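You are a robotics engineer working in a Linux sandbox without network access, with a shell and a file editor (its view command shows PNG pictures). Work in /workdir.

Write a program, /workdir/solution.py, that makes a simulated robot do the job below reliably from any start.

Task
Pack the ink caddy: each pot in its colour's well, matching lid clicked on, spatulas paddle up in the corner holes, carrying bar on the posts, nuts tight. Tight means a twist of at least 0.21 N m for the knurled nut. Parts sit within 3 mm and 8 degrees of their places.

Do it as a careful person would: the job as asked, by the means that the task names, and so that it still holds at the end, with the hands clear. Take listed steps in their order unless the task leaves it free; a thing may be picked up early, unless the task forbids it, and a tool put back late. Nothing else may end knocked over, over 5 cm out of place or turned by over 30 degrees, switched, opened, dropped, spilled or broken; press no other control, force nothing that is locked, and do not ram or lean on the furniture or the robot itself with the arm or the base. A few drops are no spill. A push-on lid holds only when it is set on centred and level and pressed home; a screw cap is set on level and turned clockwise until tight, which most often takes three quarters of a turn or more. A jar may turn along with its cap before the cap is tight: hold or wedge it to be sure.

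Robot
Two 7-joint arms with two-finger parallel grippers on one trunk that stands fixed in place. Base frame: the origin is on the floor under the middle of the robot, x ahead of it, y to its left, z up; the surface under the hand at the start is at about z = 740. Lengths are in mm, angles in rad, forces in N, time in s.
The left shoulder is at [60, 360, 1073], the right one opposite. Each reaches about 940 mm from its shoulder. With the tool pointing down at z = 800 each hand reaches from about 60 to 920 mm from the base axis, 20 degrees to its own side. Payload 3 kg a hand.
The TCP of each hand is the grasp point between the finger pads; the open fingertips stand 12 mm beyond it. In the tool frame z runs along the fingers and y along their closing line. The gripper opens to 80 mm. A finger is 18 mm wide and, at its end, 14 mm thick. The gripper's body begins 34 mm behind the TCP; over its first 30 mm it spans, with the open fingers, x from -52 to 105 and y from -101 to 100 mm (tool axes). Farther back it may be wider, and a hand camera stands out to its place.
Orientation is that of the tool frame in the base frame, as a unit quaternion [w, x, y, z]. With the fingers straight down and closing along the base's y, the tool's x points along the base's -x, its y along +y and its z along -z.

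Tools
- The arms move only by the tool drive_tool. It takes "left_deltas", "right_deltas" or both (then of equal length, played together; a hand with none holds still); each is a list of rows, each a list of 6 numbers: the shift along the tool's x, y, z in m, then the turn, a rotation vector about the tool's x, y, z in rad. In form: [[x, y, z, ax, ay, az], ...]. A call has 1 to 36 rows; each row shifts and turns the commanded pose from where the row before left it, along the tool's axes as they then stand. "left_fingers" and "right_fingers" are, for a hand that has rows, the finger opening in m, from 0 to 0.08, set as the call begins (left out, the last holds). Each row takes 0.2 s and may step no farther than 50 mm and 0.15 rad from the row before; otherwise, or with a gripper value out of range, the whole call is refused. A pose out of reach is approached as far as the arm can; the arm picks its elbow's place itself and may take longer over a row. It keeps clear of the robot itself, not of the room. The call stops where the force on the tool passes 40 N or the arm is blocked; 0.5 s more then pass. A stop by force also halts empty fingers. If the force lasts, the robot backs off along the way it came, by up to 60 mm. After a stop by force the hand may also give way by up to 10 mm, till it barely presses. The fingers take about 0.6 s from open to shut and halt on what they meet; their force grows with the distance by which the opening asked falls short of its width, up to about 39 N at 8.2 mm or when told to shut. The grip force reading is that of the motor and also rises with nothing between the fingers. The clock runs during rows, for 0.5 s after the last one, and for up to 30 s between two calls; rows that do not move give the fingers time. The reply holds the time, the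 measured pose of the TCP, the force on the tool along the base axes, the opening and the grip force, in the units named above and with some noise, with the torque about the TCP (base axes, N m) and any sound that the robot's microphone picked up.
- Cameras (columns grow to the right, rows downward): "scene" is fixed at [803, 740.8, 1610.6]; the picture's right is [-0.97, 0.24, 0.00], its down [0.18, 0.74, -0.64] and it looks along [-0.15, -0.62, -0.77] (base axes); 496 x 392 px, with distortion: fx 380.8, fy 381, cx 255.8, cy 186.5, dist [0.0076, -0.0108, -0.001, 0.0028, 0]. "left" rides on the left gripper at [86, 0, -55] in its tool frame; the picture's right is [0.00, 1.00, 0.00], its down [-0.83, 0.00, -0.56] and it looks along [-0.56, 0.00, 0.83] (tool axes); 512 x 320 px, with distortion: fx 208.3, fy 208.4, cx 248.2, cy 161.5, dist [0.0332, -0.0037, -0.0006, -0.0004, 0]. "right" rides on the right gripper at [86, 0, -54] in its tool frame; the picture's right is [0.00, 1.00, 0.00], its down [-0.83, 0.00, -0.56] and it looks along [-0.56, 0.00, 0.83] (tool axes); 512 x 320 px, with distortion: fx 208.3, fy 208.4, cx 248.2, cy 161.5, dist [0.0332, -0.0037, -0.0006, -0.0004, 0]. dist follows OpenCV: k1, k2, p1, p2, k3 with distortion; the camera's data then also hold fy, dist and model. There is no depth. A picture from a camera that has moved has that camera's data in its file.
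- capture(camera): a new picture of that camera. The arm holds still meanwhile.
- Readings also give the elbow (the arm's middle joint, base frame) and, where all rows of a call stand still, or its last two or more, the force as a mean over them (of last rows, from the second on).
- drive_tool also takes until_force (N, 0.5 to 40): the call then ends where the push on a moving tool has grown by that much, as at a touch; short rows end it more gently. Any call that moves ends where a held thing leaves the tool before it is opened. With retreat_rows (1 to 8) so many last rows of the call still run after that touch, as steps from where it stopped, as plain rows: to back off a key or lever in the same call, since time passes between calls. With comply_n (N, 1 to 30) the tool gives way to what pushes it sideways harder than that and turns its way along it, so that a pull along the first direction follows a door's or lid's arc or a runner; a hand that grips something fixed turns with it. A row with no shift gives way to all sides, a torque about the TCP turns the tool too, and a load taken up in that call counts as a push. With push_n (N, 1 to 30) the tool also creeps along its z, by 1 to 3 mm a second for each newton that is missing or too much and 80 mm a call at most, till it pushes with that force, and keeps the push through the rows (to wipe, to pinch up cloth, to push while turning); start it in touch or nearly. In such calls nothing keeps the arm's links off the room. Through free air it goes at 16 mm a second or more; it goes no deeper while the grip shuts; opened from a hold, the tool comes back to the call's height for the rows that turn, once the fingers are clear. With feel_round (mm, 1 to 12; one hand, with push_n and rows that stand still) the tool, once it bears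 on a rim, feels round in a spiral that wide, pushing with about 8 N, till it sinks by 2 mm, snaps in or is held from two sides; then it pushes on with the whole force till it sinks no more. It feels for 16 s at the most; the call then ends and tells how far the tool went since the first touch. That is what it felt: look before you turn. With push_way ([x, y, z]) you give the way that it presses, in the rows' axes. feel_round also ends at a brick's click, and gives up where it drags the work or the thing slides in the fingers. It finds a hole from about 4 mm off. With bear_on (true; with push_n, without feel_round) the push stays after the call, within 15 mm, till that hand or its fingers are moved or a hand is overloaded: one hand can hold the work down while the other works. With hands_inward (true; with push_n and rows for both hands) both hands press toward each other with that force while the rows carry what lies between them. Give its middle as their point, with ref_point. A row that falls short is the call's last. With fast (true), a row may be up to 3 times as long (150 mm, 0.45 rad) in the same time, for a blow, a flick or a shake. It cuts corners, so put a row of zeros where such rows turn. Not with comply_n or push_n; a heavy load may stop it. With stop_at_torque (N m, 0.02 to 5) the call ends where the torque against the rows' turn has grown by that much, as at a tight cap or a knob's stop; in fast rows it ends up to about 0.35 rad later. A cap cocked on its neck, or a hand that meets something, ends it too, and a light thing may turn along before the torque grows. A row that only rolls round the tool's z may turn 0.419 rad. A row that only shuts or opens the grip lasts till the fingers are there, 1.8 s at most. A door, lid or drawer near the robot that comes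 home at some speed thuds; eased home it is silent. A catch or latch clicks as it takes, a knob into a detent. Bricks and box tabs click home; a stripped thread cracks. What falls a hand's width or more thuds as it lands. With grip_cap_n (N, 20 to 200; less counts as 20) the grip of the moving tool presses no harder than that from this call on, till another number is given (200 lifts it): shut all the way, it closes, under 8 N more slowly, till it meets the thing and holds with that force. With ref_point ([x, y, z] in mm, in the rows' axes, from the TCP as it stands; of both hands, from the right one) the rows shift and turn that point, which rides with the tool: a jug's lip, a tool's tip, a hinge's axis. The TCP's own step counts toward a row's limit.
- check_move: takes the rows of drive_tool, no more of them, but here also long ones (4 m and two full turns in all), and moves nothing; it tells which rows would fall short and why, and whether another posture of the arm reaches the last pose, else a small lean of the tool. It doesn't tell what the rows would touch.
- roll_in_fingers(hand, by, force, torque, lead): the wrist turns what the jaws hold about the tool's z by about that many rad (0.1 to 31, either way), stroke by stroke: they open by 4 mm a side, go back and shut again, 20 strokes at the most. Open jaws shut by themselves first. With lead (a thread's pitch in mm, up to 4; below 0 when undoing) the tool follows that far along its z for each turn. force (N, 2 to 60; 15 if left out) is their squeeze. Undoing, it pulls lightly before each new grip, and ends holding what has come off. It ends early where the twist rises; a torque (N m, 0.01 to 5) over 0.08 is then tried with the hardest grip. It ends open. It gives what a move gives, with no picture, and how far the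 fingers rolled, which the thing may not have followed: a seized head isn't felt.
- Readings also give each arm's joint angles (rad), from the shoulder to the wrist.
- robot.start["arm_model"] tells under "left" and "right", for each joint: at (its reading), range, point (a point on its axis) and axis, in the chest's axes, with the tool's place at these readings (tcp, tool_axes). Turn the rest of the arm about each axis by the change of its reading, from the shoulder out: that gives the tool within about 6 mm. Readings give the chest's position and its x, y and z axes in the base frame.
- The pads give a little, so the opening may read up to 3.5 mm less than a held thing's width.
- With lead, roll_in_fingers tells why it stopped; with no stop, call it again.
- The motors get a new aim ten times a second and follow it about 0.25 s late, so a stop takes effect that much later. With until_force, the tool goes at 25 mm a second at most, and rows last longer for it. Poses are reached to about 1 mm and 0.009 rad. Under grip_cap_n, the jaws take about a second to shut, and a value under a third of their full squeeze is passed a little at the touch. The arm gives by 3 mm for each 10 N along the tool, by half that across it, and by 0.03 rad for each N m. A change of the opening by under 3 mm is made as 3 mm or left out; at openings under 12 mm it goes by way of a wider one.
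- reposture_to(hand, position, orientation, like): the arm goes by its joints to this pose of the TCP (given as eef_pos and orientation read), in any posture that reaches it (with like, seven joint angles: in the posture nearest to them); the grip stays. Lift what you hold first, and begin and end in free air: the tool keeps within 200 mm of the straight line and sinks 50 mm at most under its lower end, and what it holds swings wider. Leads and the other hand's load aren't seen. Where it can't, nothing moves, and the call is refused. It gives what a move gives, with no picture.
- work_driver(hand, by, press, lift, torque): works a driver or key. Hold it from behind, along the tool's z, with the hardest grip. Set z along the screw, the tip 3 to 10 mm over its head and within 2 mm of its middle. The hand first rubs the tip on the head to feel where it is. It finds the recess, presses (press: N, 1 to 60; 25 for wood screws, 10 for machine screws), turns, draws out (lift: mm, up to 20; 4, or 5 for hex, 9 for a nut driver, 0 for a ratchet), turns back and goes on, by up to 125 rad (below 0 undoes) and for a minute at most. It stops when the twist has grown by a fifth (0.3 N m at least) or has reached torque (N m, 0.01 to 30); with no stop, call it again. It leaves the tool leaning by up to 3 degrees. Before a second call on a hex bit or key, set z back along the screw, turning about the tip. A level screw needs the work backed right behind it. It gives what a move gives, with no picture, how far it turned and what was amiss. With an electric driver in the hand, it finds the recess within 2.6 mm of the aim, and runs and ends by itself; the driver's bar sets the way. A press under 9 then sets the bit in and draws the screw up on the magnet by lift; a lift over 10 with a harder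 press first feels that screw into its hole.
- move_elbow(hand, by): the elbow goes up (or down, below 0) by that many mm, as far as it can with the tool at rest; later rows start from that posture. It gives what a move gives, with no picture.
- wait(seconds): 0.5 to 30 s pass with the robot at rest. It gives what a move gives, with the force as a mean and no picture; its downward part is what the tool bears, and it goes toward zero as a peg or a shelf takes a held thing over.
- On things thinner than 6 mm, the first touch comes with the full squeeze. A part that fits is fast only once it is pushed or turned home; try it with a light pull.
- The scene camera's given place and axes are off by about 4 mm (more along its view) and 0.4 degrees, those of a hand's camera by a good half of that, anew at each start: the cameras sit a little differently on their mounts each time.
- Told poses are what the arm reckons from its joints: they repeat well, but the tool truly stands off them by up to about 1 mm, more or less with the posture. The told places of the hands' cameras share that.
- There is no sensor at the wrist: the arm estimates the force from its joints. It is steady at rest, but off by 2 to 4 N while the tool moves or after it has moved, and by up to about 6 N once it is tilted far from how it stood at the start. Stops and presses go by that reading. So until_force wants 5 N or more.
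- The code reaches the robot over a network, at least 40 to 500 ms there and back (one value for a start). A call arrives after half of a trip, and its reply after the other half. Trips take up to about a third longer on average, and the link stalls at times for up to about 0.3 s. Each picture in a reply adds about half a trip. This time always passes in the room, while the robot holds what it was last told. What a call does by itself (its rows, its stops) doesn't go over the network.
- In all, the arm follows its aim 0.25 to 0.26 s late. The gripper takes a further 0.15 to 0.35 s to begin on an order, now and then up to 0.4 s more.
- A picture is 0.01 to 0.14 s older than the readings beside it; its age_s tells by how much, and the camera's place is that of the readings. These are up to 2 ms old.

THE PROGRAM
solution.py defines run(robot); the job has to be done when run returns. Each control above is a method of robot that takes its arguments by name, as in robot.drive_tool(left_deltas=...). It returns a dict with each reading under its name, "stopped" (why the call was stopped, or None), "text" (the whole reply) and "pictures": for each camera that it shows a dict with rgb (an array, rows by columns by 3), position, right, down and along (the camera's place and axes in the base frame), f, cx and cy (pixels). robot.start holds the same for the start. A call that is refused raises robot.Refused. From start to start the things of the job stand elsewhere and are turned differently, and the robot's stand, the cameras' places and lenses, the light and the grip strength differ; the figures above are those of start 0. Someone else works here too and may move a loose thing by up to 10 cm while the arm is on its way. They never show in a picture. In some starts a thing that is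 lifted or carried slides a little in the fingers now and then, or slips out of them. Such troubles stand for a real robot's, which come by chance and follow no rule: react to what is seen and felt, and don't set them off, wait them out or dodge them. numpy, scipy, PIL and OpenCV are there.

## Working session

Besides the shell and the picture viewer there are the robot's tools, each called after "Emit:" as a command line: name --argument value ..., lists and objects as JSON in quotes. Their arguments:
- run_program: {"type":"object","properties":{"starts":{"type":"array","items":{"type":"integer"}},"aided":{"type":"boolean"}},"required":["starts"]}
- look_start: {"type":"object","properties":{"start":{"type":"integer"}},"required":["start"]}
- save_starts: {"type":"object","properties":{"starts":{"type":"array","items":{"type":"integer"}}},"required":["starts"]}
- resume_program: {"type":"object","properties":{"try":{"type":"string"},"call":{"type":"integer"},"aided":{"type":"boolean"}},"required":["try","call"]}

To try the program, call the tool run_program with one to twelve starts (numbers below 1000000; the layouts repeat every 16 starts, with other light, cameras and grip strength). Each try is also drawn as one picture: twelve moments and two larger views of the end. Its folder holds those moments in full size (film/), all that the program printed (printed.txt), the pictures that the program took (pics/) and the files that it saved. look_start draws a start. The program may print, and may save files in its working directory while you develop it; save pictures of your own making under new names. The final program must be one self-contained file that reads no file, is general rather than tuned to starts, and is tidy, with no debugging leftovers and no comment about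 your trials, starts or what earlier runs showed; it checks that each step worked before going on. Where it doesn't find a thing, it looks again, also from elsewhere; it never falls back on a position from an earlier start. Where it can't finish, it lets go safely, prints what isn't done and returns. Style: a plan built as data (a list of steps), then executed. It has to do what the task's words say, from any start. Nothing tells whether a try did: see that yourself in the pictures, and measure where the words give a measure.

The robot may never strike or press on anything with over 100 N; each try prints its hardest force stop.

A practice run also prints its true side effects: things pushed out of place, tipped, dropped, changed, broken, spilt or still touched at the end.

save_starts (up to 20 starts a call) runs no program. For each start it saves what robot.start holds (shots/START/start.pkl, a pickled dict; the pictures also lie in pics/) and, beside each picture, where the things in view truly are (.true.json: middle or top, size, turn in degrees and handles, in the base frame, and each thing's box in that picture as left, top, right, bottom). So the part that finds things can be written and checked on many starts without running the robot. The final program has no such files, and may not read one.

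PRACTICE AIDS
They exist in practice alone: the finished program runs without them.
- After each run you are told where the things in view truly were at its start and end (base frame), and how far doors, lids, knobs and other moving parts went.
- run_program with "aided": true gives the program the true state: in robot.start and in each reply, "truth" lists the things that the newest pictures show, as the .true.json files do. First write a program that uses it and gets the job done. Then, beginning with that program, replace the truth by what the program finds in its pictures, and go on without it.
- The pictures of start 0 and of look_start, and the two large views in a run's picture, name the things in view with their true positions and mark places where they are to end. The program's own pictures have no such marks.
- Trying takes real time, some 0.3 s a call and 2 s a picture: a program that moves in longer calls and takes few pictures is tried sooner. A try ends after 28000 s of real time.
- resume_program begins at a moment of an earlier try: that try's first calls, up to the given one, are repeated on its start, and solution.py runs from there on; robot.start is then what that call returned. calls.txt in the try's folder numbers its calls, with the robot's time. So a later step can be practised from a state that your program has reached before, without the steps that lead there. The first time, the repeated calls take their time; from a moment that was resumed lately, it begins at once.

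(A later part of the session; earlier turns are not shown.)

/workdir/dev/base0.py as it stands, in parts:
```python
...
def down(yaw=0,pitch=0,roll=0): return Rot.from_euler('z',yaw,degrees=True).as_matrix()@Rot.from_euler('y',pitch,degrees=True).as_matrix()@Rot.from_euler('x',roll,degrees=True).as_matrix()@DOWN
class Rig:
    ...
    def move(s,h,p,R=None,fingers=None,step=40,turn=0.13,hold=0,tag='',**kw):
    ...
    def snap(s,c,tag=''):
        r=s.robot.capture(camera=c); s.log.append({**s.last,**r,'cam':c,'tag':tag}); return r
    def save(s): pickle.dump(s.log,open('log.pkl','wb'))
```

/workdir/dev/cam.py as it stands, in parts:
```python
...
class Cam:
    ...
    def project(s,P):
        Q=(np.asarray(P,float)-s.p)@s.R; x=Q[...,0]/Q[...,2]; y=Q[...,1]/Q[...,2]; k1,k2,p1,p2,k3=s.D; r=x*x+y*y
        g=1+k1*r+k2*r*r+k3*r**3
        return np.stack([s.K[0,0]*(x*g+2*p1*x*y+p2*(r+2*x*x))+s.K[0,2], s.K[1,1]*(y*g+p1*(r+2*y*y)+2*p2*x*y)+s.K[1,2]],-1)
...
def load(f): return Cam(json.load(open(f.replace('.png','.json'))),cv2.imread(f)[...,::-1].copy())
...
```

View /workdir/view/a.png

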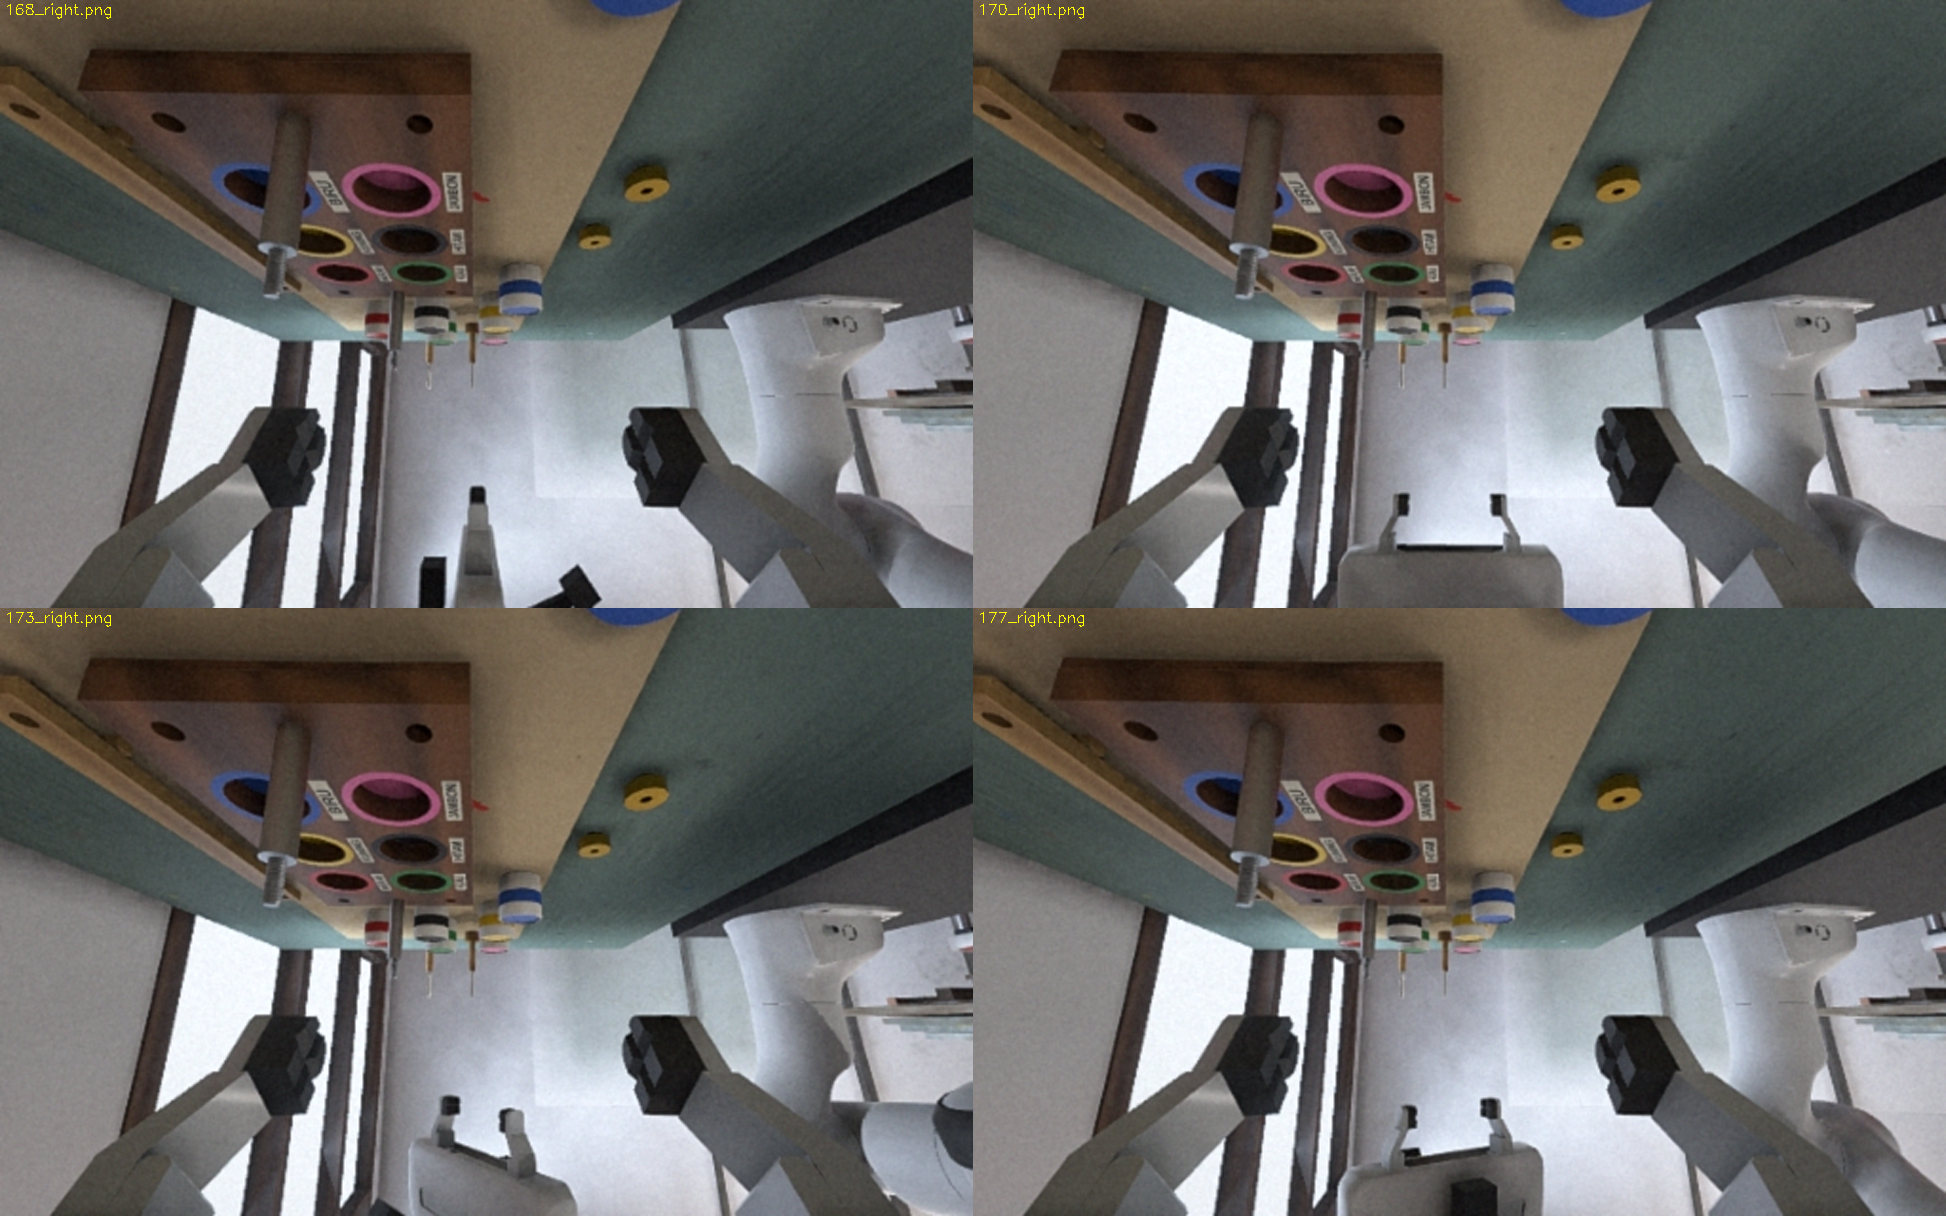

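View /workdir/view/b.png

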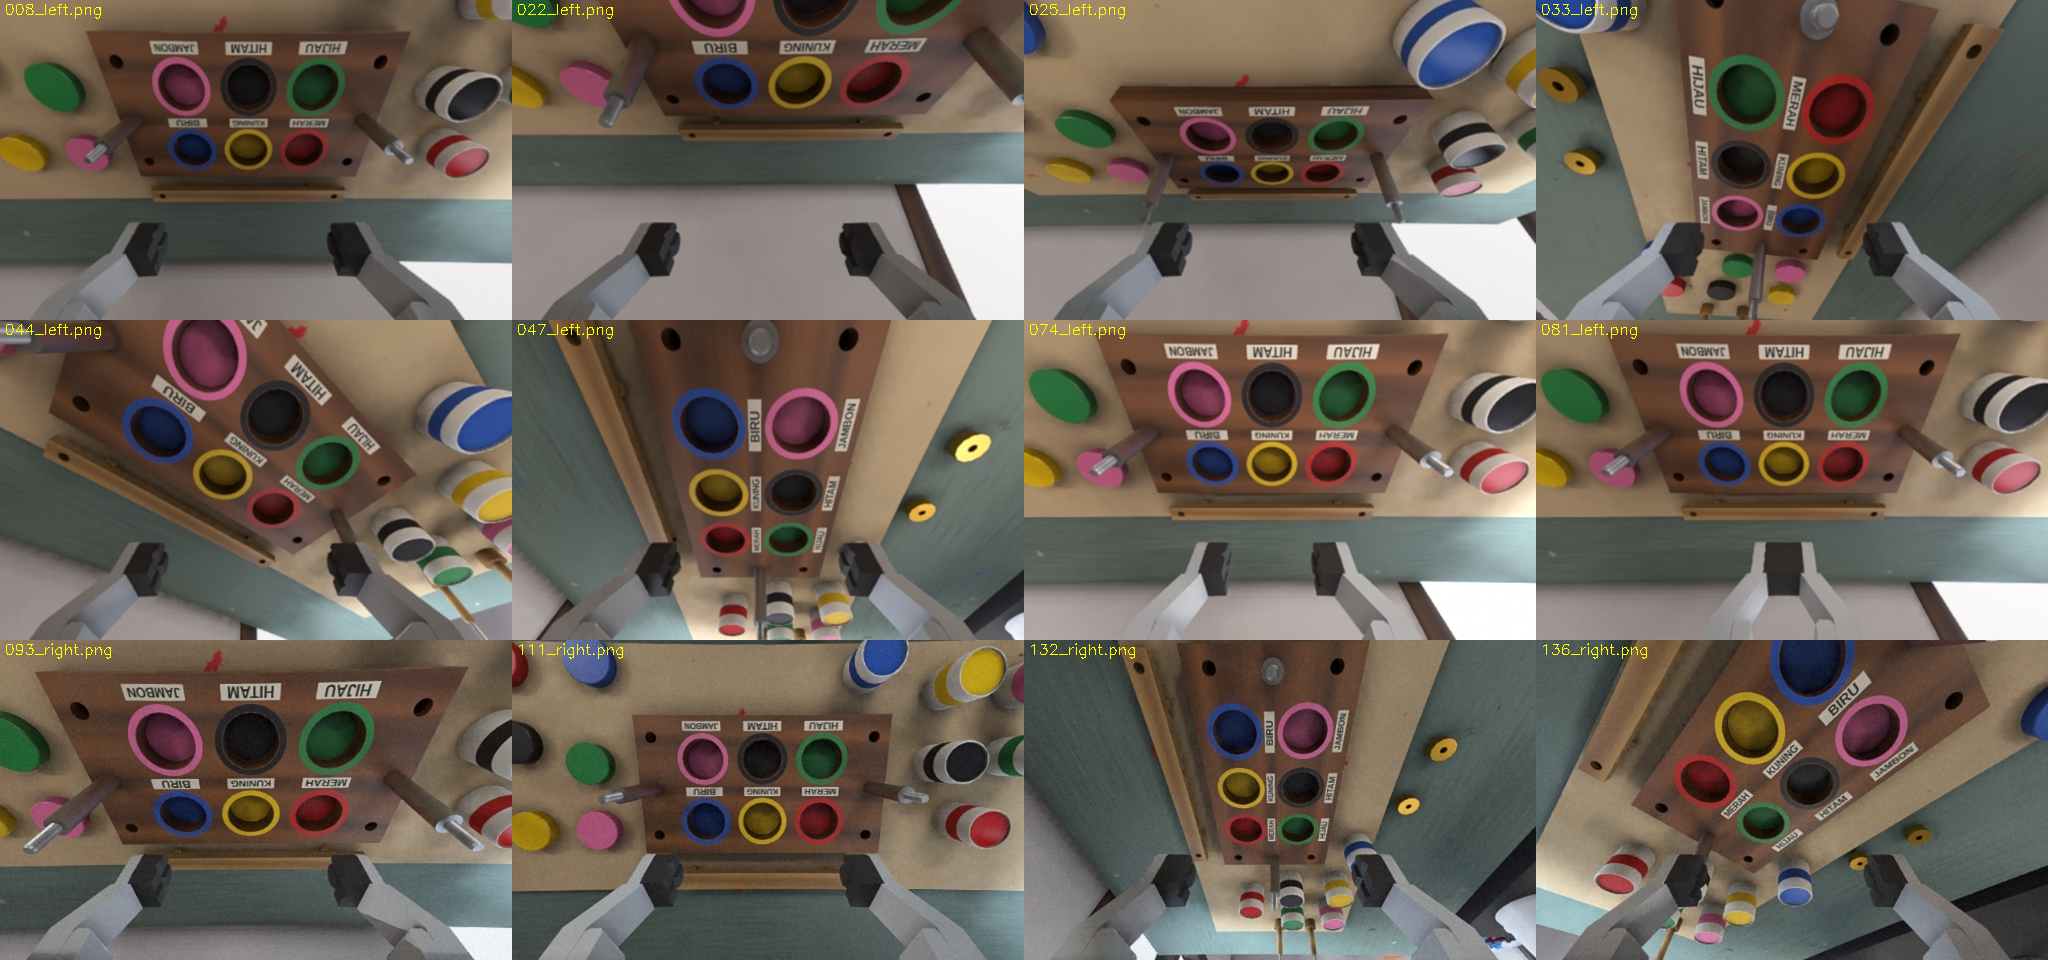

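```bash
cd /workdir; cat > dev/ba.py <<'E'
import sys; sys.path.insert(0,'dev')
from cam import *
import pickle
from scipy.spatial.transform import Rotation as Rot
from scipy.optimize import least_squares
from scipy.ndimage import map_coordinates
np.set_printoptions(precision=2,suppress=True,linewidth=200)
log=pickle.load(open(sys.argv[1],'rb')); c0=np.array([float(sys.argv[2]),float(sys.argv[3])])
views=[]
for l in log:
    if l['tag']=='cal':
        c=Cam(l['pictures'][l['cam']]); c.h=l['cam']; c.p0=c.p.copy(); c.R0=c.R.copy(); c.l=l; views.append(c)
names='cx cy yaw z wx wy rout rin hx hy hr ringz bx by'.split()
g0=np.array([c0[0],c0[1],0,776,39,73,32,25.5,64,136,7,0.3,85,160])
def model(g):
    cx,cy,yaw,z,wx,wy,rout,rin,hx,hy,hr,rz,bx,by=g; P=[];T=[];K=[]
    def circ(x,y,zz,r,n,k):
        a=np.arange(n)*2*np.pi/n; P.append(np.c_[x+r*np.cos(a),y+r*np.sin(a),np.full(n,zz)]); T.append(np.c_[-np.sin(a),np.cos(a),0*a]); K.extend([k]*n)
    for i in(-1,1):
        for j in(-1,0,1): circ(i*wx,j*wy,z+rz,rout,36,0); circ(i*wx,j*wy,z+rz,rin,36,1)
        for j in(-1,1): circ(i*hx,j*hy,z,hr,16,2)
        t=np.linspace(-.9,.9,20); P.append(np.c_[i*bx+0*t,t*by,z+0*t]); T.append(np.tile([0,i,0],(20,1))); K.extend([3]*20)
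        t=np.linspace(-.9,.9,12); P.append(np.c_[t*bx,i*by+0*t,z+0*t]); T.append(np.tile([-i,0,0],(12,1))); K.extend([4]*12)
    R=Rot.from_euler('z',yaw,degrees=True).as_matrix()
    return np.vstack(P)@R.T+[cx,cy,0],np.vstack(T)@R.T,np.array(K)
def setcam(c,d,e):
    c.p=c.p0+c.R0@d[:3]+e[:3]; c.R=Rot.from_rotvec(e[3:]/1000).as_matrix()@c.R0@Rot.from_rotvec(d[3:]/1000).as_matrix()
def edges(c,P,T,L):
    u=c.project(P); t=c.project(P+T*0.5)-u; t/=np.linalg.norm(t,axis=1,keepdims=True); n=np.c_[t[:,1],-t[:,0]]
    s=np.arange(-L-1,L+1.01,0.25)
    pts=u[:,None,None]+s[None,:,None,None]*n[:,None,None]+np.array([-1,0,1])[None,None,:,None]*t[:,None,None]
    im=c.rgb.astype(np.float32); pr=cv2.remap(im,pts[...,0].reshape(len(u),-1).astype(np.float32),pts[...,1].reshape(len(u),-1).astype(np.float32),cv2.INTER_CUBIC).reshape(len(u),len(s),3,3).mean(2)
    gr=np.linalg.norm(pr[:,6:]-pr[:,:-6],axis=2); ss=s[3:-3]
    k=np.argmax(gr*np.exp(-0.5*(ss/L)**2)[None]**0.5,1); 
    for _ in range(4):
        k=np.clip(k,1,len(ss)-2); i=np.arange(len(u)); k=k+(gr[i,k+1]>gr[i,k])*1-((gr[i,k-1]>gr[i,k])&(gr[i,k+1]<=gr[i,k]))*1
    ok=(k>0)&(k<len(ss)-1); k=np.clip(k,1,len(ss)-2)
    a,b,d=gr[i,k-1],gr[i,k],gr[i,k+1]; off=ss[k]+0.25*np.clip(0.5*(a-d)/(a-2*b+d-1e-6),-1,1)
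    ok&=(b>12)&(u[:,0]>6)&(u[:,0]<505)&(u[:,1]>6)&(u[:,1]<215)&((P-c.p)@c.R[:,2]>30)
    return ok,u+off[:,None]*n,n
nv=len(views); x=np.r_[g0,np.zeros(12+6*nv)]; ng=len(g0)
def un(x,i): return x[ng+(6 if views[i].h=='right' else 0):][:6],x[ng+12+6*i:][:6]
from scipy.sparse import lil_matrix
for L in (5,3,2,1.5,1.5):
    P,T,K=model(x[:ng]); obs=[]
    for i,c in enumerate(views):
        setcam(c,*un(x,i)); ok,q,n=edges(c,P,T,L)
        out=np.c_[T[:,1],-T[:,0],0*T[:,0]]; ok&=(K<3)|(((P-c.p)*out).sum(1)>5)
        if L>4: ok&=K!=1
        obs.append((ok,q[ok],n[ok]))
    def f(x):
        P,T,K=model(x[:ng]); r=[]
        for i,c in enumerate(views):
            setcam(c,*un(x,i)); ok,q,n=obs[i]; e=((c.project(P[ok])-q)*n).sum(1)/(0.12*L); r.append(np.sign(e)*np.sqrt(np.log1p(e*e))*0.6)
        r.append((x[ng+12:].reshape(-1,6)/[.3,.3,.3,.7,.7,.7]).ravel()); r.append(x[ng:ng+12]/np.tile([3,3,3,6,6,6],2)); r.append((x[:ng]-g0)/5)
        return np.concatenate(r)
    m=len(f(x)); S=lil_matrix((m,len(x))); k=0
    for i in range(nv):
        n=len(obs[i][1]); S[k:k+n,:ng+12]=1; S[k:k+n,ng+12+6*i:ng+18+6*i]=1; k+=n
    for j in range(6*nv): S[k+j,ng+12+j]=1
    k+=6*nv
    for j in range(12): S[k+j,ng+j]=1
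    for j in range(ng): S[k+12+j,j]=1
    from scipy.optimize._numdiff import approx_derivative
    sol=least_squares(f,x,jac=lambda x:approx_derivative(f,x,abs_step=1e-4,sparsity=S).toarray(),max_nfev=8); x=sol.x
    print(L,dict(zip(names,np.round(x[:ng],2).tolist()))); print('  he',x[ng:ng+6],x[ng+6:ng+12])
P,T,K=model(x[:ng])
for i,c in enumerate(views):
    setcam(c,*un(x,i)); ok,q,n=obs[i]; e=((c.project(P[ok])-q)*n).sum(1); print(c.h,ok.sum(),'%.2f'%np.median(abs(e)),un(x,i)[1])
pickle.dump(x[ng:ng+12],open('dev/he.pkl','wb'))
pickle.dump([(c.p,c.R,c.K,c.D,c.rgb,c.h) for c in views],open('dev/views.pkl','wb'))
E
time python3 dev/ba.py runs/004_start6/log.pkl 651 10
```

```text
5 {'cx': 650.98, 'cy': 10.21, 'yaw': 0.02, 'z': 777.37, 'wx': 38.39, 'wy': 73.28, 'rout': 30.68, 'rin': 25.5, 'hx': 62.35, 'hy': 136.43, 'hr': 6.21, 'ringz': 0.62, 'bx': 87.86, 'by': 155.61}
  he [ 0.12 -0.83 -0.95 -6.04  2.24 -0.82] [-0.9   2.64 -2.45 -2.57  0.59  3.16]
3 {'cx': 651.44, 'cy': 10.31, 'yaw': 0.06, 'z': 774.85, 'wx': 37.92, 'wy': 73.62, 'rout': 31.1, 'rin': 24.9, 'hx': 62.8, 'hy': 137.36, 'hr': 6.35, 'ringz': 3.1, 'bx': 88.72, 'by': 156.46}
  he [ 0.24 -0.89 -0.61 -3.39  2.12 -1.67] [-0.53  3.2  -3.11 -3.87 -1.67  2.85]
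2 {'cx': 651.43, 'cy': 10.55, 'yaw': 0.05, 'z': 776.31, 'wx': 36.66, 'wy': 73.86, 'rout': 31.34, 'rin': 24.86, 'hx': 62.23, 'hy': 136.48, 'hr': 6.41, 'ringz': 1.24, 'bx': 88.12, 'by': 155.41}
  he [ 0.52 -0.62  0.24 -3.7   1.73 -1.29] [-0.08  4.23 -2.6  -4.05 -3.29  2.75]
1.5 {'cx': 651.41, 'cy': 10.68, 'yaw': 0.0, 'z': 777.04, 'wx': 36.31, 'wy': 73.95, 'rout': 31.4, 'rin': 24.87, 'hx': 62.06, 'hy': 136.13, 'hr': 6.41, 'ringz': 0.48, 'bx': 88.0, 'by': 155.02}
  he [ 0.71 -0.68  0.27 -4.67  1.06 -0.87] [ 0.04  4.65 -2.59 -4.23 -3.72  3.26]
1.5 {'cx': 651.31, 'cy': 10.7, 'yaw': -0.01, 'z': 777.18, 'wx': 36.16, 'wy': 73.98, 'rout': 31.42, 'rin': 24.91, 'hx': 62.01, 'hy': 136.02, 'hr': 6.44, 'ringz': 0.29, 'bx': 87.91, 'by': 154.91}
  he [ 0.71 -0.67  0.29 -4.62  0.99 -0.67] [ 0.04  4.7  -2.53 -4.15 -3.78  3.4 ]
left 426 0.23 [ 0.22  0.33  0.12  0.42 -0.17  0.27]
left 416 0.23 [ 0.3   0.3  -0.02  0.37  0.08  0.29]
left 398 0.25 [ 0.1   0.27 -0.05  0.55 -0.17  0.05]
left 395 0.22 [0.05 0.24 0.04 0.41 0.24 0.01]
left 236 0.28 [ 0.    0.21 -0.2   0.43  0.24 -0.39]
left 445 0.22 [ 0.35  0.49 -0.03  0.49 -0.46  0.71]
left 431 0.21 [ 0.25  0.14  0.12  0.35 -0.27 -0.29]
left 315 0.19 [ 0.3   0.74  0.19  0.73 -0.35  0.27]
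left 425 0.23 [ 0.42  0.82  0.19  1.04 -0.7   0.3 ]
left 375 0.21 [ 0.17  0.3   0.16  0.62 -0.34  0.22]
left 367 0.24 [ 0.28  0.12  0.23  0.1  -0.37 -0.13]
left 312 0.22 [ 0.77  0.18 -0.12  0.1  -0.9   0.15]
left 405 0.25 [ 0.63  0.04  0.05  0.26 -0.94  0.18]
left 385 0.23 [ 0.5   0.2  -0.2   0.57 -0.91 -0.46]
left 382 0.22 [ 0.5   0.27 -0.27  0.59 -0.91 -0.36]
left 383 0.22 [ 0.5   0.27 -0.27  0.61 -0.92 -0.31]
left 377 0.28 [ 0.55 -0.18 -0.01  0.22 -0.71 -0.21]
left 432 0.22 [ 0.19  0.42  0.05  0.8  -0.2  -0.08]
right 435 0.20 [-0.1  -0.16  0.01  0.07  0.17 -0.29]
right 427 0.22 [-0.2  -0.29 -0.1  -0.09 -0.07 -0.3 ]
right 420 0.22 [-0.23 -0.28  0.17  0.33  0.26 -0.33]
right 402 0.23 [-0.34 -0.3  -0.06  0.24  0.14 -0.74]
right 230 0.26 [-0.13 -0.28  0.16 -0.01 -0.08 -0.39]
right 454 0.20 [-0.45 -0.06  0.29  0.43 -0.34 -0.33]
right 475 0.18 [-0.41 -0.06 -0.31 -0.04  0.49 -0.16]
right 331 0.23 [-0.26 -0.51  0.17 -0.39  0.17  0.13]
right 431 0.19 [ 0.07 -0.56 -0.19 -0.   -0.27 -0.  ]
right 383 0.24 [-0.16 -0.61 -0.04 -0.03  0.13  0.05]
right 377 0.21 [-0.26 -0.29  0.15 -0.04  0.15 -0.62]
right 320 0.25 [-0.51 -0.24 -0.    0.13  0.29  0.77]
right 423 0.22 [-0.22 -0.22 -0.08 -0.12  0.12  0.59]
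right 371 0.19 [-0.71 -0.28 -0.21  0.67  0.06  0.58]
right 416 0.20 [-0.87 -0.45  0.    0.74 -0.09  0.53]
right 421 0.20 [-0.47 -0.17 -0.09  0.57  0.2   0.5 ]
right 387 0.23 [-0.51 -0.27 -0.   -0.    0.54  0.19]
right 444 0.22 [-0.3  -0.13  0.14  0.08  0.18 -0.16]
real	0m23.829s
user	0m33.904s
sys	0m0.708s
```

```bash
cd /workdir; cat > dev/sect.py <<'E'
import sys; sys.path.insert(0,'dev')
from cam import *
import pickle
from scipy.spatial.transform import Rotation as Rot
def views(f='dev/views.pkl'):
    out=[]
    for p,R,K,D,rgb,h in pickle.load(open(f,'rb')):
        c=Cam.__new__(Cam); c.p,c.R,c.K,c.D,c.rgb,c.h=p,R,K,D,rgb,h; out.append(c)
    return out
def plane(c,o,a,b,ar,br,res=0.1,grid=10,gain=1.0):
    """image of plane o + s*a + t*b ; s to the right, t up"""
    S,T=np.meshgrid(np.arange(ar[0],ar[1],res),np.arange(br[1],br[0],-res))
    uv=c.project(np.array(o,float)+S[...,None]*np.array(a,float)+T[...,None]*np.array(b,float)).astype(np.float32)
    im=cv2.remap(c.rgb,uv[...,0],uv[...,1],cv2.INTER_CUBIC)[...,::-1].copy()
    im=(255*(im/255.)**(1/gain)).astype(np.uint8)
    for s in np.arange(np.ceil(ar[0]/grid)*grid,ar[1],grid):
        x=int(round((s-ar[0])/res)); im[::4,x]=(255,255,0); cv2.putText(im,'%g'%s,(x+1,im.shape[0]-4),0,0.35,(0,255,255),1)
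    for t in np.arange(np.ceil(br[0]/grid)*grid,br[1],grid):
        y=min(im.shape[0]-1,int(round((br[1]-t)/res))); im[y,::4]=(255,255,0); cv2.putText(im,'%g'%t,(1,y-2),0,0.35,(0,255,255),1)
    return im
def side(c,xy,ar,br,**k):
    d=np.array([xy[0]-c.p[0],xy[1]-c.p[1],0]); d/=np.linalg.norm(d)
    return plane(c,[xy[0],xy[1],0],[d[1],-d[0],0],[0,0,1],ar,br,**k)
def hcat(ims):
    H=max(i.shape[0] for i in ims); return np.hstack([cv2.copyMakeBorder(i,0,H-i.shape[0],0,4,0) for i in ims])
def vcat(ims):
    W=max(i.shape[1] for i in ims); return np.vstack([cv2.copyMakeBorder(i,0,4,0,W-i.shape[1],0) for i in ims])
E
cat > /tmp/a.py <<'E'
import sys; sys.path.insert(0,'dev')
from sect import *
V=views(); he=pickle.load(open('dev/he.pkl','rb'))
def L(n):
    c=load(f'runs/004_start6/pics/{n}.png'); d=he[6:] if 'right' in n else he[:6]
    c.p=c.p+c.R@d[:3]; c.R=c.R@Rot.from_rotvec(d[3:]/1000).as_matrix(); return c
a=plane(L('168_right'),[558.9,130.5,999.3],[-1,0,0],[0,0,1],(-80,130),(-25,110),res=0.3,gain=1.6)
b=plane(L('170_right'),[558.6,131,999.8],[-1,0,0],[0,0,1],(-120,120),(-25,110),res=0.3,gain=1.6)
c0=np.array([651.3,10.7])
row=[side(L('168_right'),c0+[0,-136],(-15,15),(825,880),res=0.1,grid=5,gain=1.5)]
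for i in (1,2,19,20): row.append(side(V[i],c0+[0,136],(-15,15),(825,880),res=0.1,grid=5,gain=1.5))
r2=[plane(V[i],[c0[0]+132,c0[1]-136,771],[1,0,0],[0,1,0],(-20,20),(-22,15),res=0.1,grid=5,gain=1.3) for i in (11,12,29)]+[plane(V[i],[c0[0]+132,c0[1]+136,771],[1,0,0],[0,1,0],(-20,20),(-15,22),res=0.1,grid=5,gain=1.3) for i in (8,)]
cv2.imwrite('view/a.png',vcat([hcat([a,b]),hcat(row),hcat(r2)]))
E
python3 /tmp/a.py
```

```text
(no output)
```

View /workdir/view/a.png

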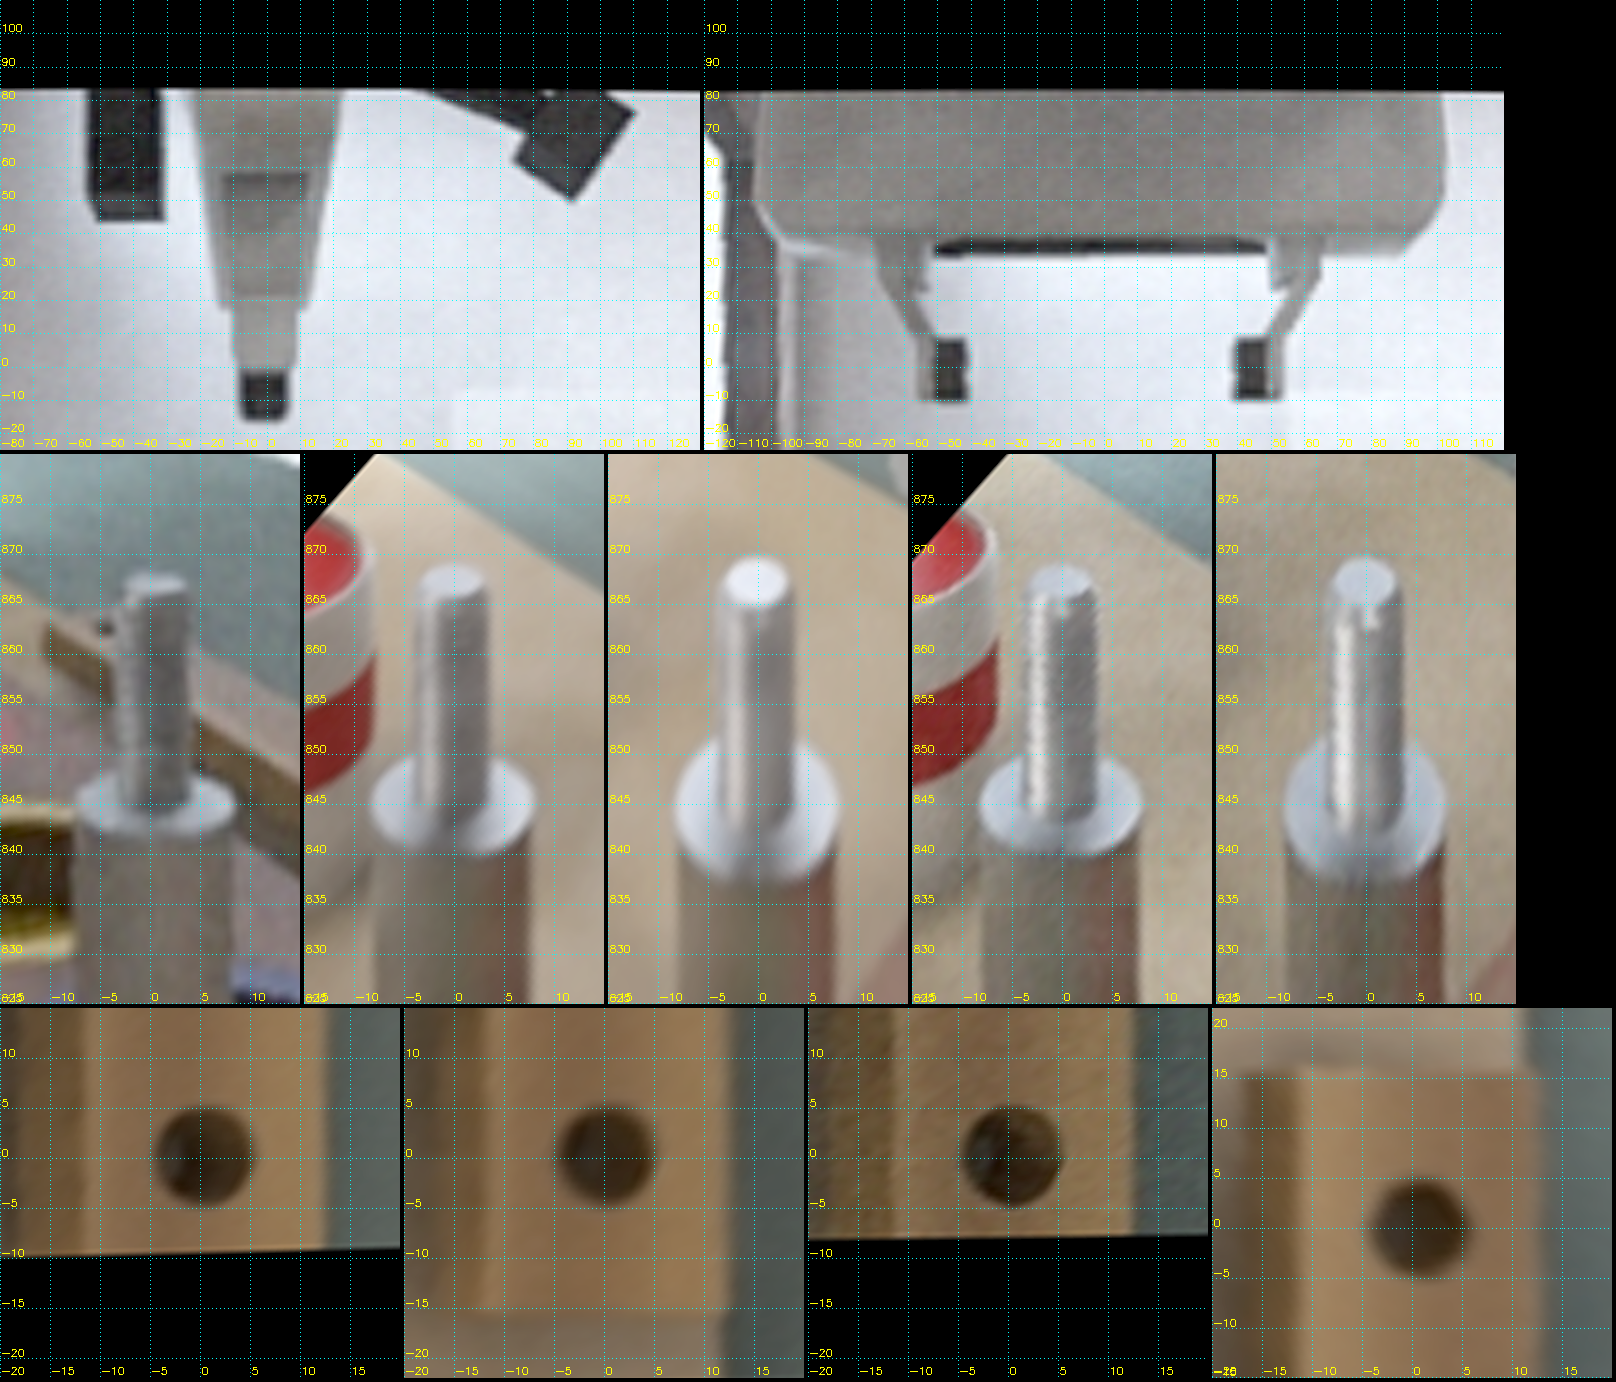

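```bash
cd /workdir; cat > /tmp/a.py <<'E'
import sys; sys.path.insert(0,'dev')
from sect import *
V=views(); he=pickle.load(open('dev/he.pkl','rb'))
def L(n):
    c=load(f'runs/004_start6/pics/{n}.png'); d=he[6:] if 'right' in n else he[:6]
    c.p=c.p+c.R@d[:3]; c.R=c.R@Rot.from_rotvec(d[3:]/1000).as_matrix(); return c
A=L('047_left');B=L('033_left');C=L('132_right'); D=L('168_right')
n1,r=tri([(A,np.array([972-512,447-320])),(B,np.array([1581-1536,163])),(C,np.array([1443-1024,749-640])),(D,np.array([647,190])/1.9)]); print(n1,r)
n2,r=tri([(A,np.array([921-512,512-320])),(B,np.array([1558-1536,86])),(C,np.array([1408-1024,806-640])),(D,np.array([595,239])/1.9)]); print(n2,r)
row=[plane(c,n,[1,0,0],[0,1,0],(-25,25),(-25,25),res=0.125,grid=5,gain=1.3) for c,n in ((A,n1),(D,n1),(B,n2))]+[side(D,n1[:2],(-25,25),(725,775),res=.125,grid=5,gain=1.3)]
r2=[side(L('025_left'),(510.3,135.7),(-32,32),(735,830),res=.16,grid=5,gain=1.2),side(L('168_right'),(510.3,135.7),(-32,32),(735,830),res=.16,grid=5,gain=1.5)]
M=lambda n:load(f'runs/003_start0/pics/{n}.png')
r2+=[side(M('042_left'),(741,505),(-20,20),(740,880),res=.16,grid=5),side(M('039_left'),(741,505),(-20,20),(740,880),res=.16,grid=5),side(M('006_right'),(741,-290),(-20,20),(740,880),res=.16,grid=5)]
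cv2.imwrite('view/a.png',vcat([hcat(row),hcat(r2)]))
E
python3 /tmp/a.py
```

```text
[435.50406511 -33.05887894 757.39694499] [array([-0.7,  0.6]), array([-0.7,  0.4]), array([ 0.2, -0.1]), array([-0.1, -0.5])]
[447.00725041  55.18252835 756.6295318 ] [array([-0.3, -0.2]), array([ 0.2, -0.7]), array([ 0.3, -0.7]), array([-0. ,  0.6])]
```

View /workdir/view/a.png

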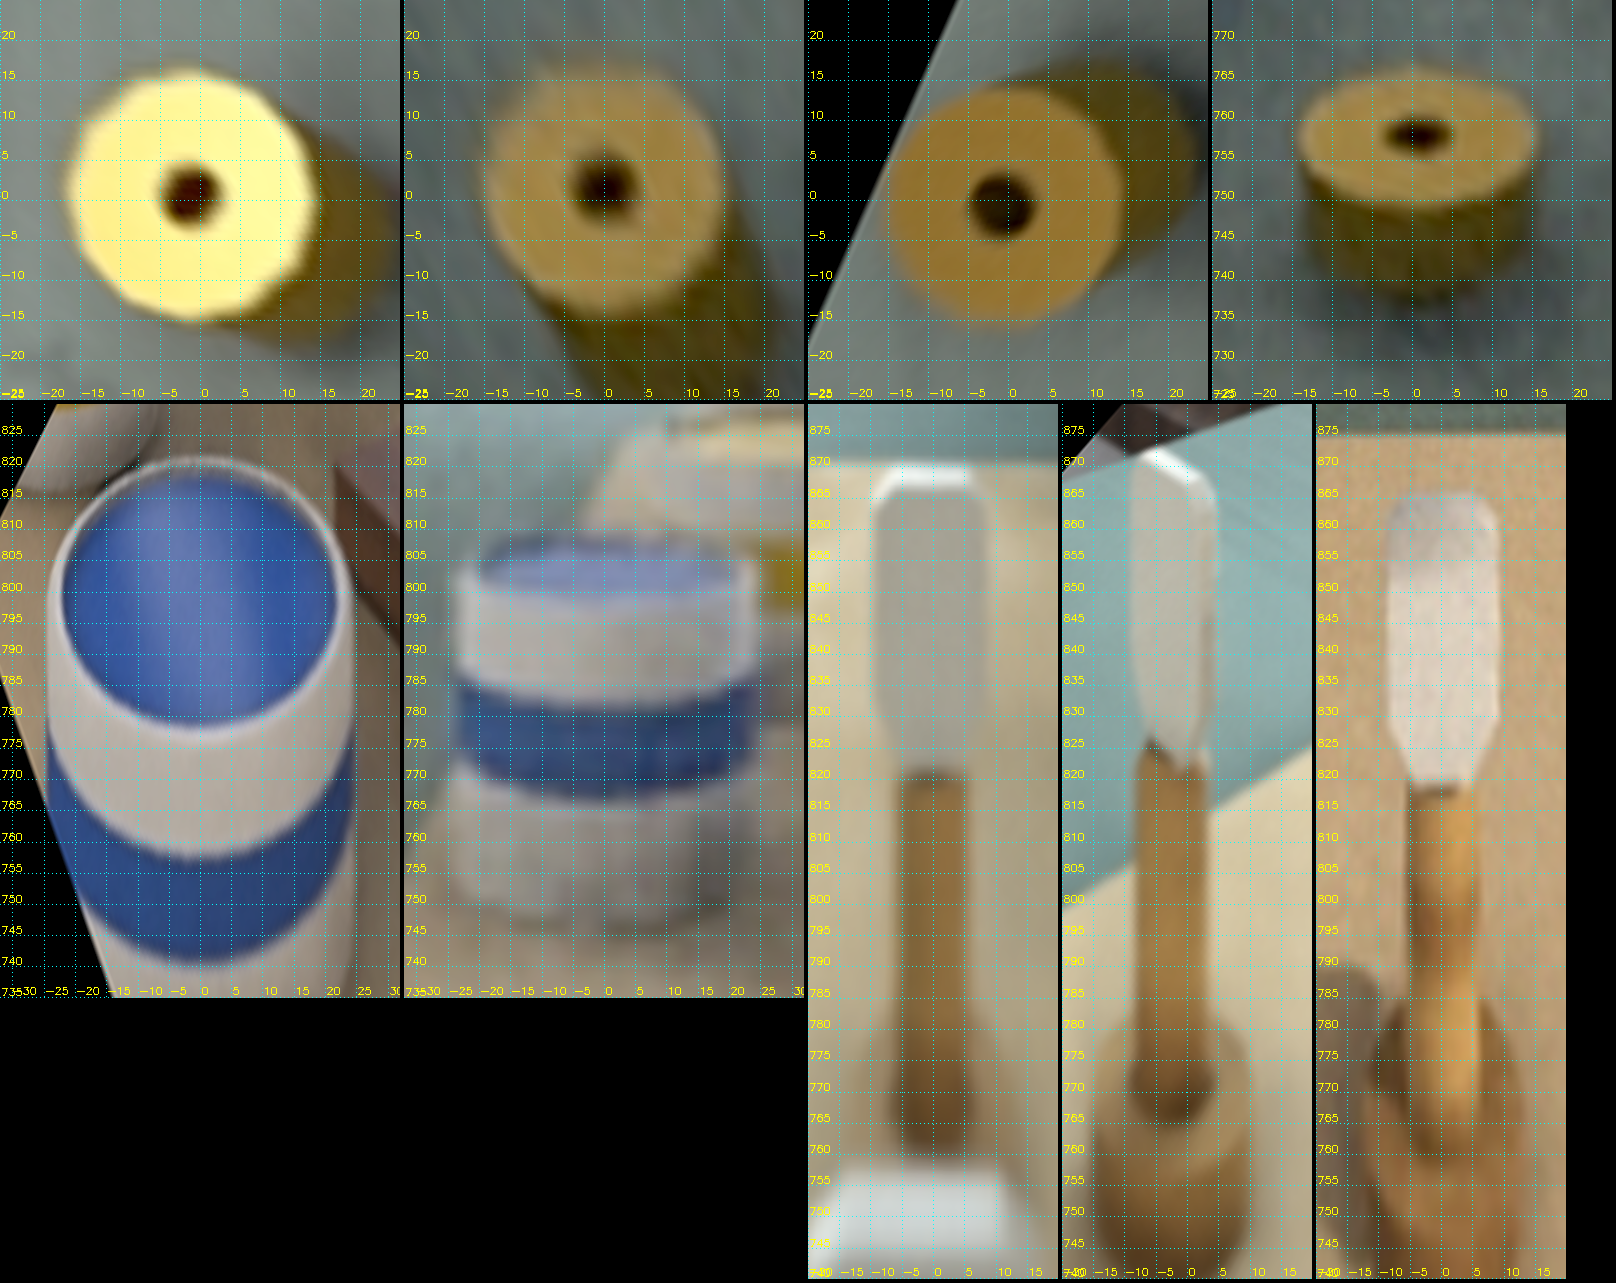

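```bash
cd /workdir; cat dev/base0.py > solution.py; cat >> solution.py <<'E'
def run(robot):
    g=Rig(robot); cx,cy=651.2,10.5
    g.move('left',[400,560,1050],down()); g.move('right',[400,-560,1050],down())
    h='left'
    g.move(h,[621,235,900],down(45)); g.move(h,[621,235,840],fingers=66); g.snap(h,'prepot')
    g.move(h,[621,235,793],step=20,hold=1); g.snap(h,'atpot'); g.by(h,[0,0,0],fingers=0,tag='grip')
    g.snap(h,'grip'); g.by(h,[0,0,130]); g.snap(h,'held')
    g.move(h,[cx-36,cy,923]); g.move(h,[cx-36,cy,826],hold=1); g.snap(h,'over')
    for i in range(4): g.by(h,[0,0,-6],step=2,until_force=6,hold=2,tag='pot down')
    g.by(h,[0,0,-12],step=2,until_force=6,hold=2,tag='pot down')
    g.snap(h,'in'); g.by(h,[0,0,0],fingers=60,tag='open'); g.by(h,[0,0,110]); g.snap(h,'done')
    g.move(h,[400,560,1050],down())
    h='right'
    g.move(h,[595,-304,920],down(-45)); g.move(h,[595,-304,810],fingers=72); g.snap(h,'prelid')
    g.move(h,[595,-304,766],step=20,hold=1); g.snap(h,'atlid'); g.by(h,[0,0,0],fingers=0,tag='grip')
    g.snap(h,'grip'); g.by(h,[0,0,150]); g.snap(h,'held')
    g.move(h,[cx-36,cy+.4,916]); g.move(h,[cx-36,cy+.4,835],hold=1); g.snap(h,'over')
    for i in range(9): g.by(h,[0,0,-3],step=1.5,hold=2,tag='lid down')
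    g.snap(h,'in'); g.by(h,[0,0,0],fingers=64,tag='open'); g.move(h,[cx-36,cy,920]); g.snap(h,'done')
    # spatula, flats
    g.move(h,[641,-390,930],down(90),fingers=40); g.move(h,[641,-390,890]); g.snap(h,'prespat')
    g.move(h,[641,-390,848],step=20,hold=1); g.snap(h,'atspat'); g.by(h,[0,0,0],fingers=0,tag='grip')
    g.snap(h,'grip'); g.by(h,[0,0,30],step=10,hold=2); g.by(h,[0,0,110]); g.snap(h,'held')
    g.move(h,[cx+62.3,cy-135.6,988]); g.move(h,[cx+62.3,cy-135.6,880],hold=1); g.snap(h,'over')
    for i in range(5): g.by(h,[0,0,-6],step=2,until_force=6,hold=2,tag='spat down')
    g.snap(h,'in'); g.by(h,[0,0,0],fingers=30,tag='open'); g.by(h,[0,0,80]); g.snap(h,'done')
    # spatula, edges
    g.move(h,[566,-390,930],down(0),fingers=40); g.move(h,[566,-390,890]); g.snap(h,'prespat')
    g.move(h,[566,-390,848],step=20,hold=1); g.snap(h,'atspat'); g.by(h,[0,0,0],fingers=0,tag='grip')
    g.snap(h,'grip'); g.by(h,[0,0,30],step=10,hold=2); g.by(h,[0,0,110]); g.snap(h,'held')
    g.move(h,[cx-61.7,cy-135.6,988]); g.move(h,[cx-61.7,cy-135.6,880],hold=1); g.snap(h,'over')
    for i in range(5): g.by(h,[0,0,-6],step=2,until_force=6,hold=2,tag='spat down')
    g.snap(h,'in'); g.by(h,[0,0,0],fingers=36,tag='open'); g.by(h,[0,0,80]); g.snap(h,'done')
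    g.move(h,[400,-560,1050],down())
    h='left'
    R=down(-90,-20)
    g.move(h,[700,100,950],down(-60)); g.move(h,[783,10,880],R,fingers=46); g.snap(h,'prebar')
    g.save()
E
```

```text
(no output)
```

Emit:
run_program --starts '[6]' --aided true

```text
start 6: the program ran to its end; ended at 138 s after 97 calls; force stops 0; side effects: none; picture: runs/005_start6/film.png
truly, at the start (base frame, mm): red ink pot middle [698.0, 273.0, 777.0], turned 48.0 degrees; yellow ink pot middle [531.0, 235.0, 777.0], turned -90.0 degrees; blue ink pot middle [510.0, 135.0, 777.0], turned 81.0 degrees; green ink pot middle [614.0, 322.0, 777.0], turned -136.0 degrees; black ink pot middle [621.0, 235.0, 777.0], turned -90.0 degrees; pink ink pot middle [531.0, 320.0, 777.0], turned -90.0 degrees; pot spatula middle [566.0, 405.0, 810.0], turned -90.0 degrees; pot spatula middle [641.0, 405.0, 810.0], turned -90.0 degrees; pot spatula middle [566.0, -390.0, 810.0], turned -90.0 degrees; pot spatula middle [641.0, -390.0, 810.0], turned -90.0 degrees; carrying bar middle [783.0, 10.0, 765.0], turned -90.0 degrees; red lid middle [501.0, -303.0, 758.0], turned -120.0 degrees; yellow lid middle [711.0, -303.0, 758.0], turned -90.0 degrees; blue lid middle [500.0, -197.0, 758.0], turned 101.0 degrees; green lid middle [621.0, -215.0, 758.0], turned -90.0 degrees; black lid middle [595.0, -304.0, 758.0], turned 89.0 degrees
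truly, at the end (base frame, mm): red ink pot middle [698.0, 273.0, 777.0], turned 48.0 degrees; yellow ink pot middle [531.0, 235.0, 777.0], turned -90.0 degrees; blue ink pot middle [510.0, 135.0, 777.0], turned 81.0 degrees; green ink pot middle [614.0, 322.0, 777.0], turned -136.0 degrees; black ink pot middle [616.0, 11.0, 783.0], turned -91.0 degrees; pink ink pot middle [531.0, 320.0, 777.0], turned -90.0 degrees; pot spatula middle [566.0, 405.0, 810.0], turned -90.0 degrees; pot spatula middle [641.0, 405.0, 810.0], turned -90.0 degrees; pot spatula middle [590.0, -126.0, 816.0], turned -90.0 degrees; pot spatula middle [714.0, -125.0, 816.0], turned -90.0 degrees; carrying bar middle [783.0, 10.0, 765.0], turned -90.0 degrees; red lid middle [501.0, -303.0, 758.0], turned -120.0 degrees; yellow lid middle [711.0, -303.0, 758.0], turned -90.0 degrees; blue lid middle [500.0, -197.0, 758.0], turned 101.0 degrees; green lid middle [621.0, -215.0, 758.0], turned -90.0 degrees; black lid middle [616.0, 11.0, 807.0], turned 89.0 degrees
14, 0.06] open 18.1 40.2 stop None []
 right t 109.5 at [ 566.4 -390.2  878.5] err [ 0.4 -0.2  0.5] [0.    0.    0.004] F [1.1, 0.6, -1.1] M [0.01, 0.19, 0.19] open 18.1 40.3 stop None []
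 right t 110.9 at [ 566.3 -390.   988.5] err [0.3 0.  0.5] [0.    0.    0.002] F [0.4, 1.1, -1.0] M [-0.02, 0.22, 0.0] open 18.1 39.8 stop None []
 right t 113.6 at [ 589.9 -124.8  988.9] err [0.4 0.3 0.9] [ 0.    -0.002  0.004] F [0.7, 0.8, -0.9] M [-0.15, 0.17, 0.04] open 18.1 39.7 stop None []
 right t 115.1 at [ 590.  -126.   880.1] err [ 0.5 -0.9  0.1] [0.    0.    0.004] F [0.3, 0.6, 1.1] M [-0.01, 0.13, 0.07] open 18.1 40.0 stop None []
spat down right t 117.3 at [ 590.2 -125.7  873.8] err [ 0.7 -0.6 -0.2] [0.    0.    0.004] F [1.1, 1.3, 0.6] M [-0.04, 0.26, 0.09] open 18.1 39.8 stop None []
spat down right t 119.3 at [ 590.3 -125.8  867.7] err [ 0.8 -0.7 -0.3] [0.    0.    0.004] F [0.5, 1.0, 1.7] M [-0.03, 0.18, -0.02] open 18.1 39.7 stop None []
spat down right t 121.0 at [ 590.  -125.5  861.9] err [ 0.5 -0.4 -0.1] [0.    0.    0.004] F [0.4, 2.0, 0.7] M [-0.09, 0.08, 0.04] open 18.1 40.0 stop None []
spat down right t 122.8 at [ 590.  -125.7  856.2] err [ 0.5 -0.6  0.2] [0.    0.    0.004] F [-0.2, 1.5, -0.2] M [-0.13, 0.17, 0.1] open 18.1 40.3 stop None []
spat down right t 124.2 at [ 590.2 -125.5  854.3] err [ 0.7 -0.4  4.3] [0.    0.    0.004] F [-0.1, 1.6, 1.1] M [-0.12, 0.19, 0.1] open 18.1 40.3 stop stopped in row 3 (right hand): the force on the tool changed by as much as was asked; the commanded pose now lies on the row's line, as far along as the tool got ["stopped in row 3 (right hand): the force on the tool changed by as much as was asked; the commanded pose now lies on the row's line, as far along as the tool got"]
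open right t 126.0 at [ 590.1 -125.5  854.3] err [-0.1  0.   0. ] [0. 0. 0.] F [-0.1, 1.5, 0.8] M [-0.13, 0.16, 0.09] open 35.9 0.2 stop None []
 right t 127.2 at [ 589.9 -126.   933.8] err [-0.3 -0.5 -0.5] [ 0.    -0.002 -0.   ] F [-0.3, 0.4, -0.1] M [0.11, -0.08, 0.17] open 35.9 0.1 stop None []
 right t 131.7 at [ 399.5 -558.8 1051.1] err [-0.5  1.2  1.1] [-0.006  0.002 -0.004] F [-0.5, 1.6, 0.1] M [-0.04, -0.17, 0.04] open 35.9 0.1 stop None []
 left t 135.4 at [700.4 100.  949.5] err [ 0.4  0.  -0.5] [0.    0.004 0.003] F [-0.4, 0.6, 1.1] M [0.02, -0.13, -0.11] open 60.1 0.0 stop None []
 left t 137.3 at [783.3  10.4 880. ] err [0.3 0.4 0. ] [ 0.004  0.001 -0.002] F [-0.5, 0.2, 0.5] M [0.12, -0.16, -0.07] open 46.0 0.1 stop None []
```

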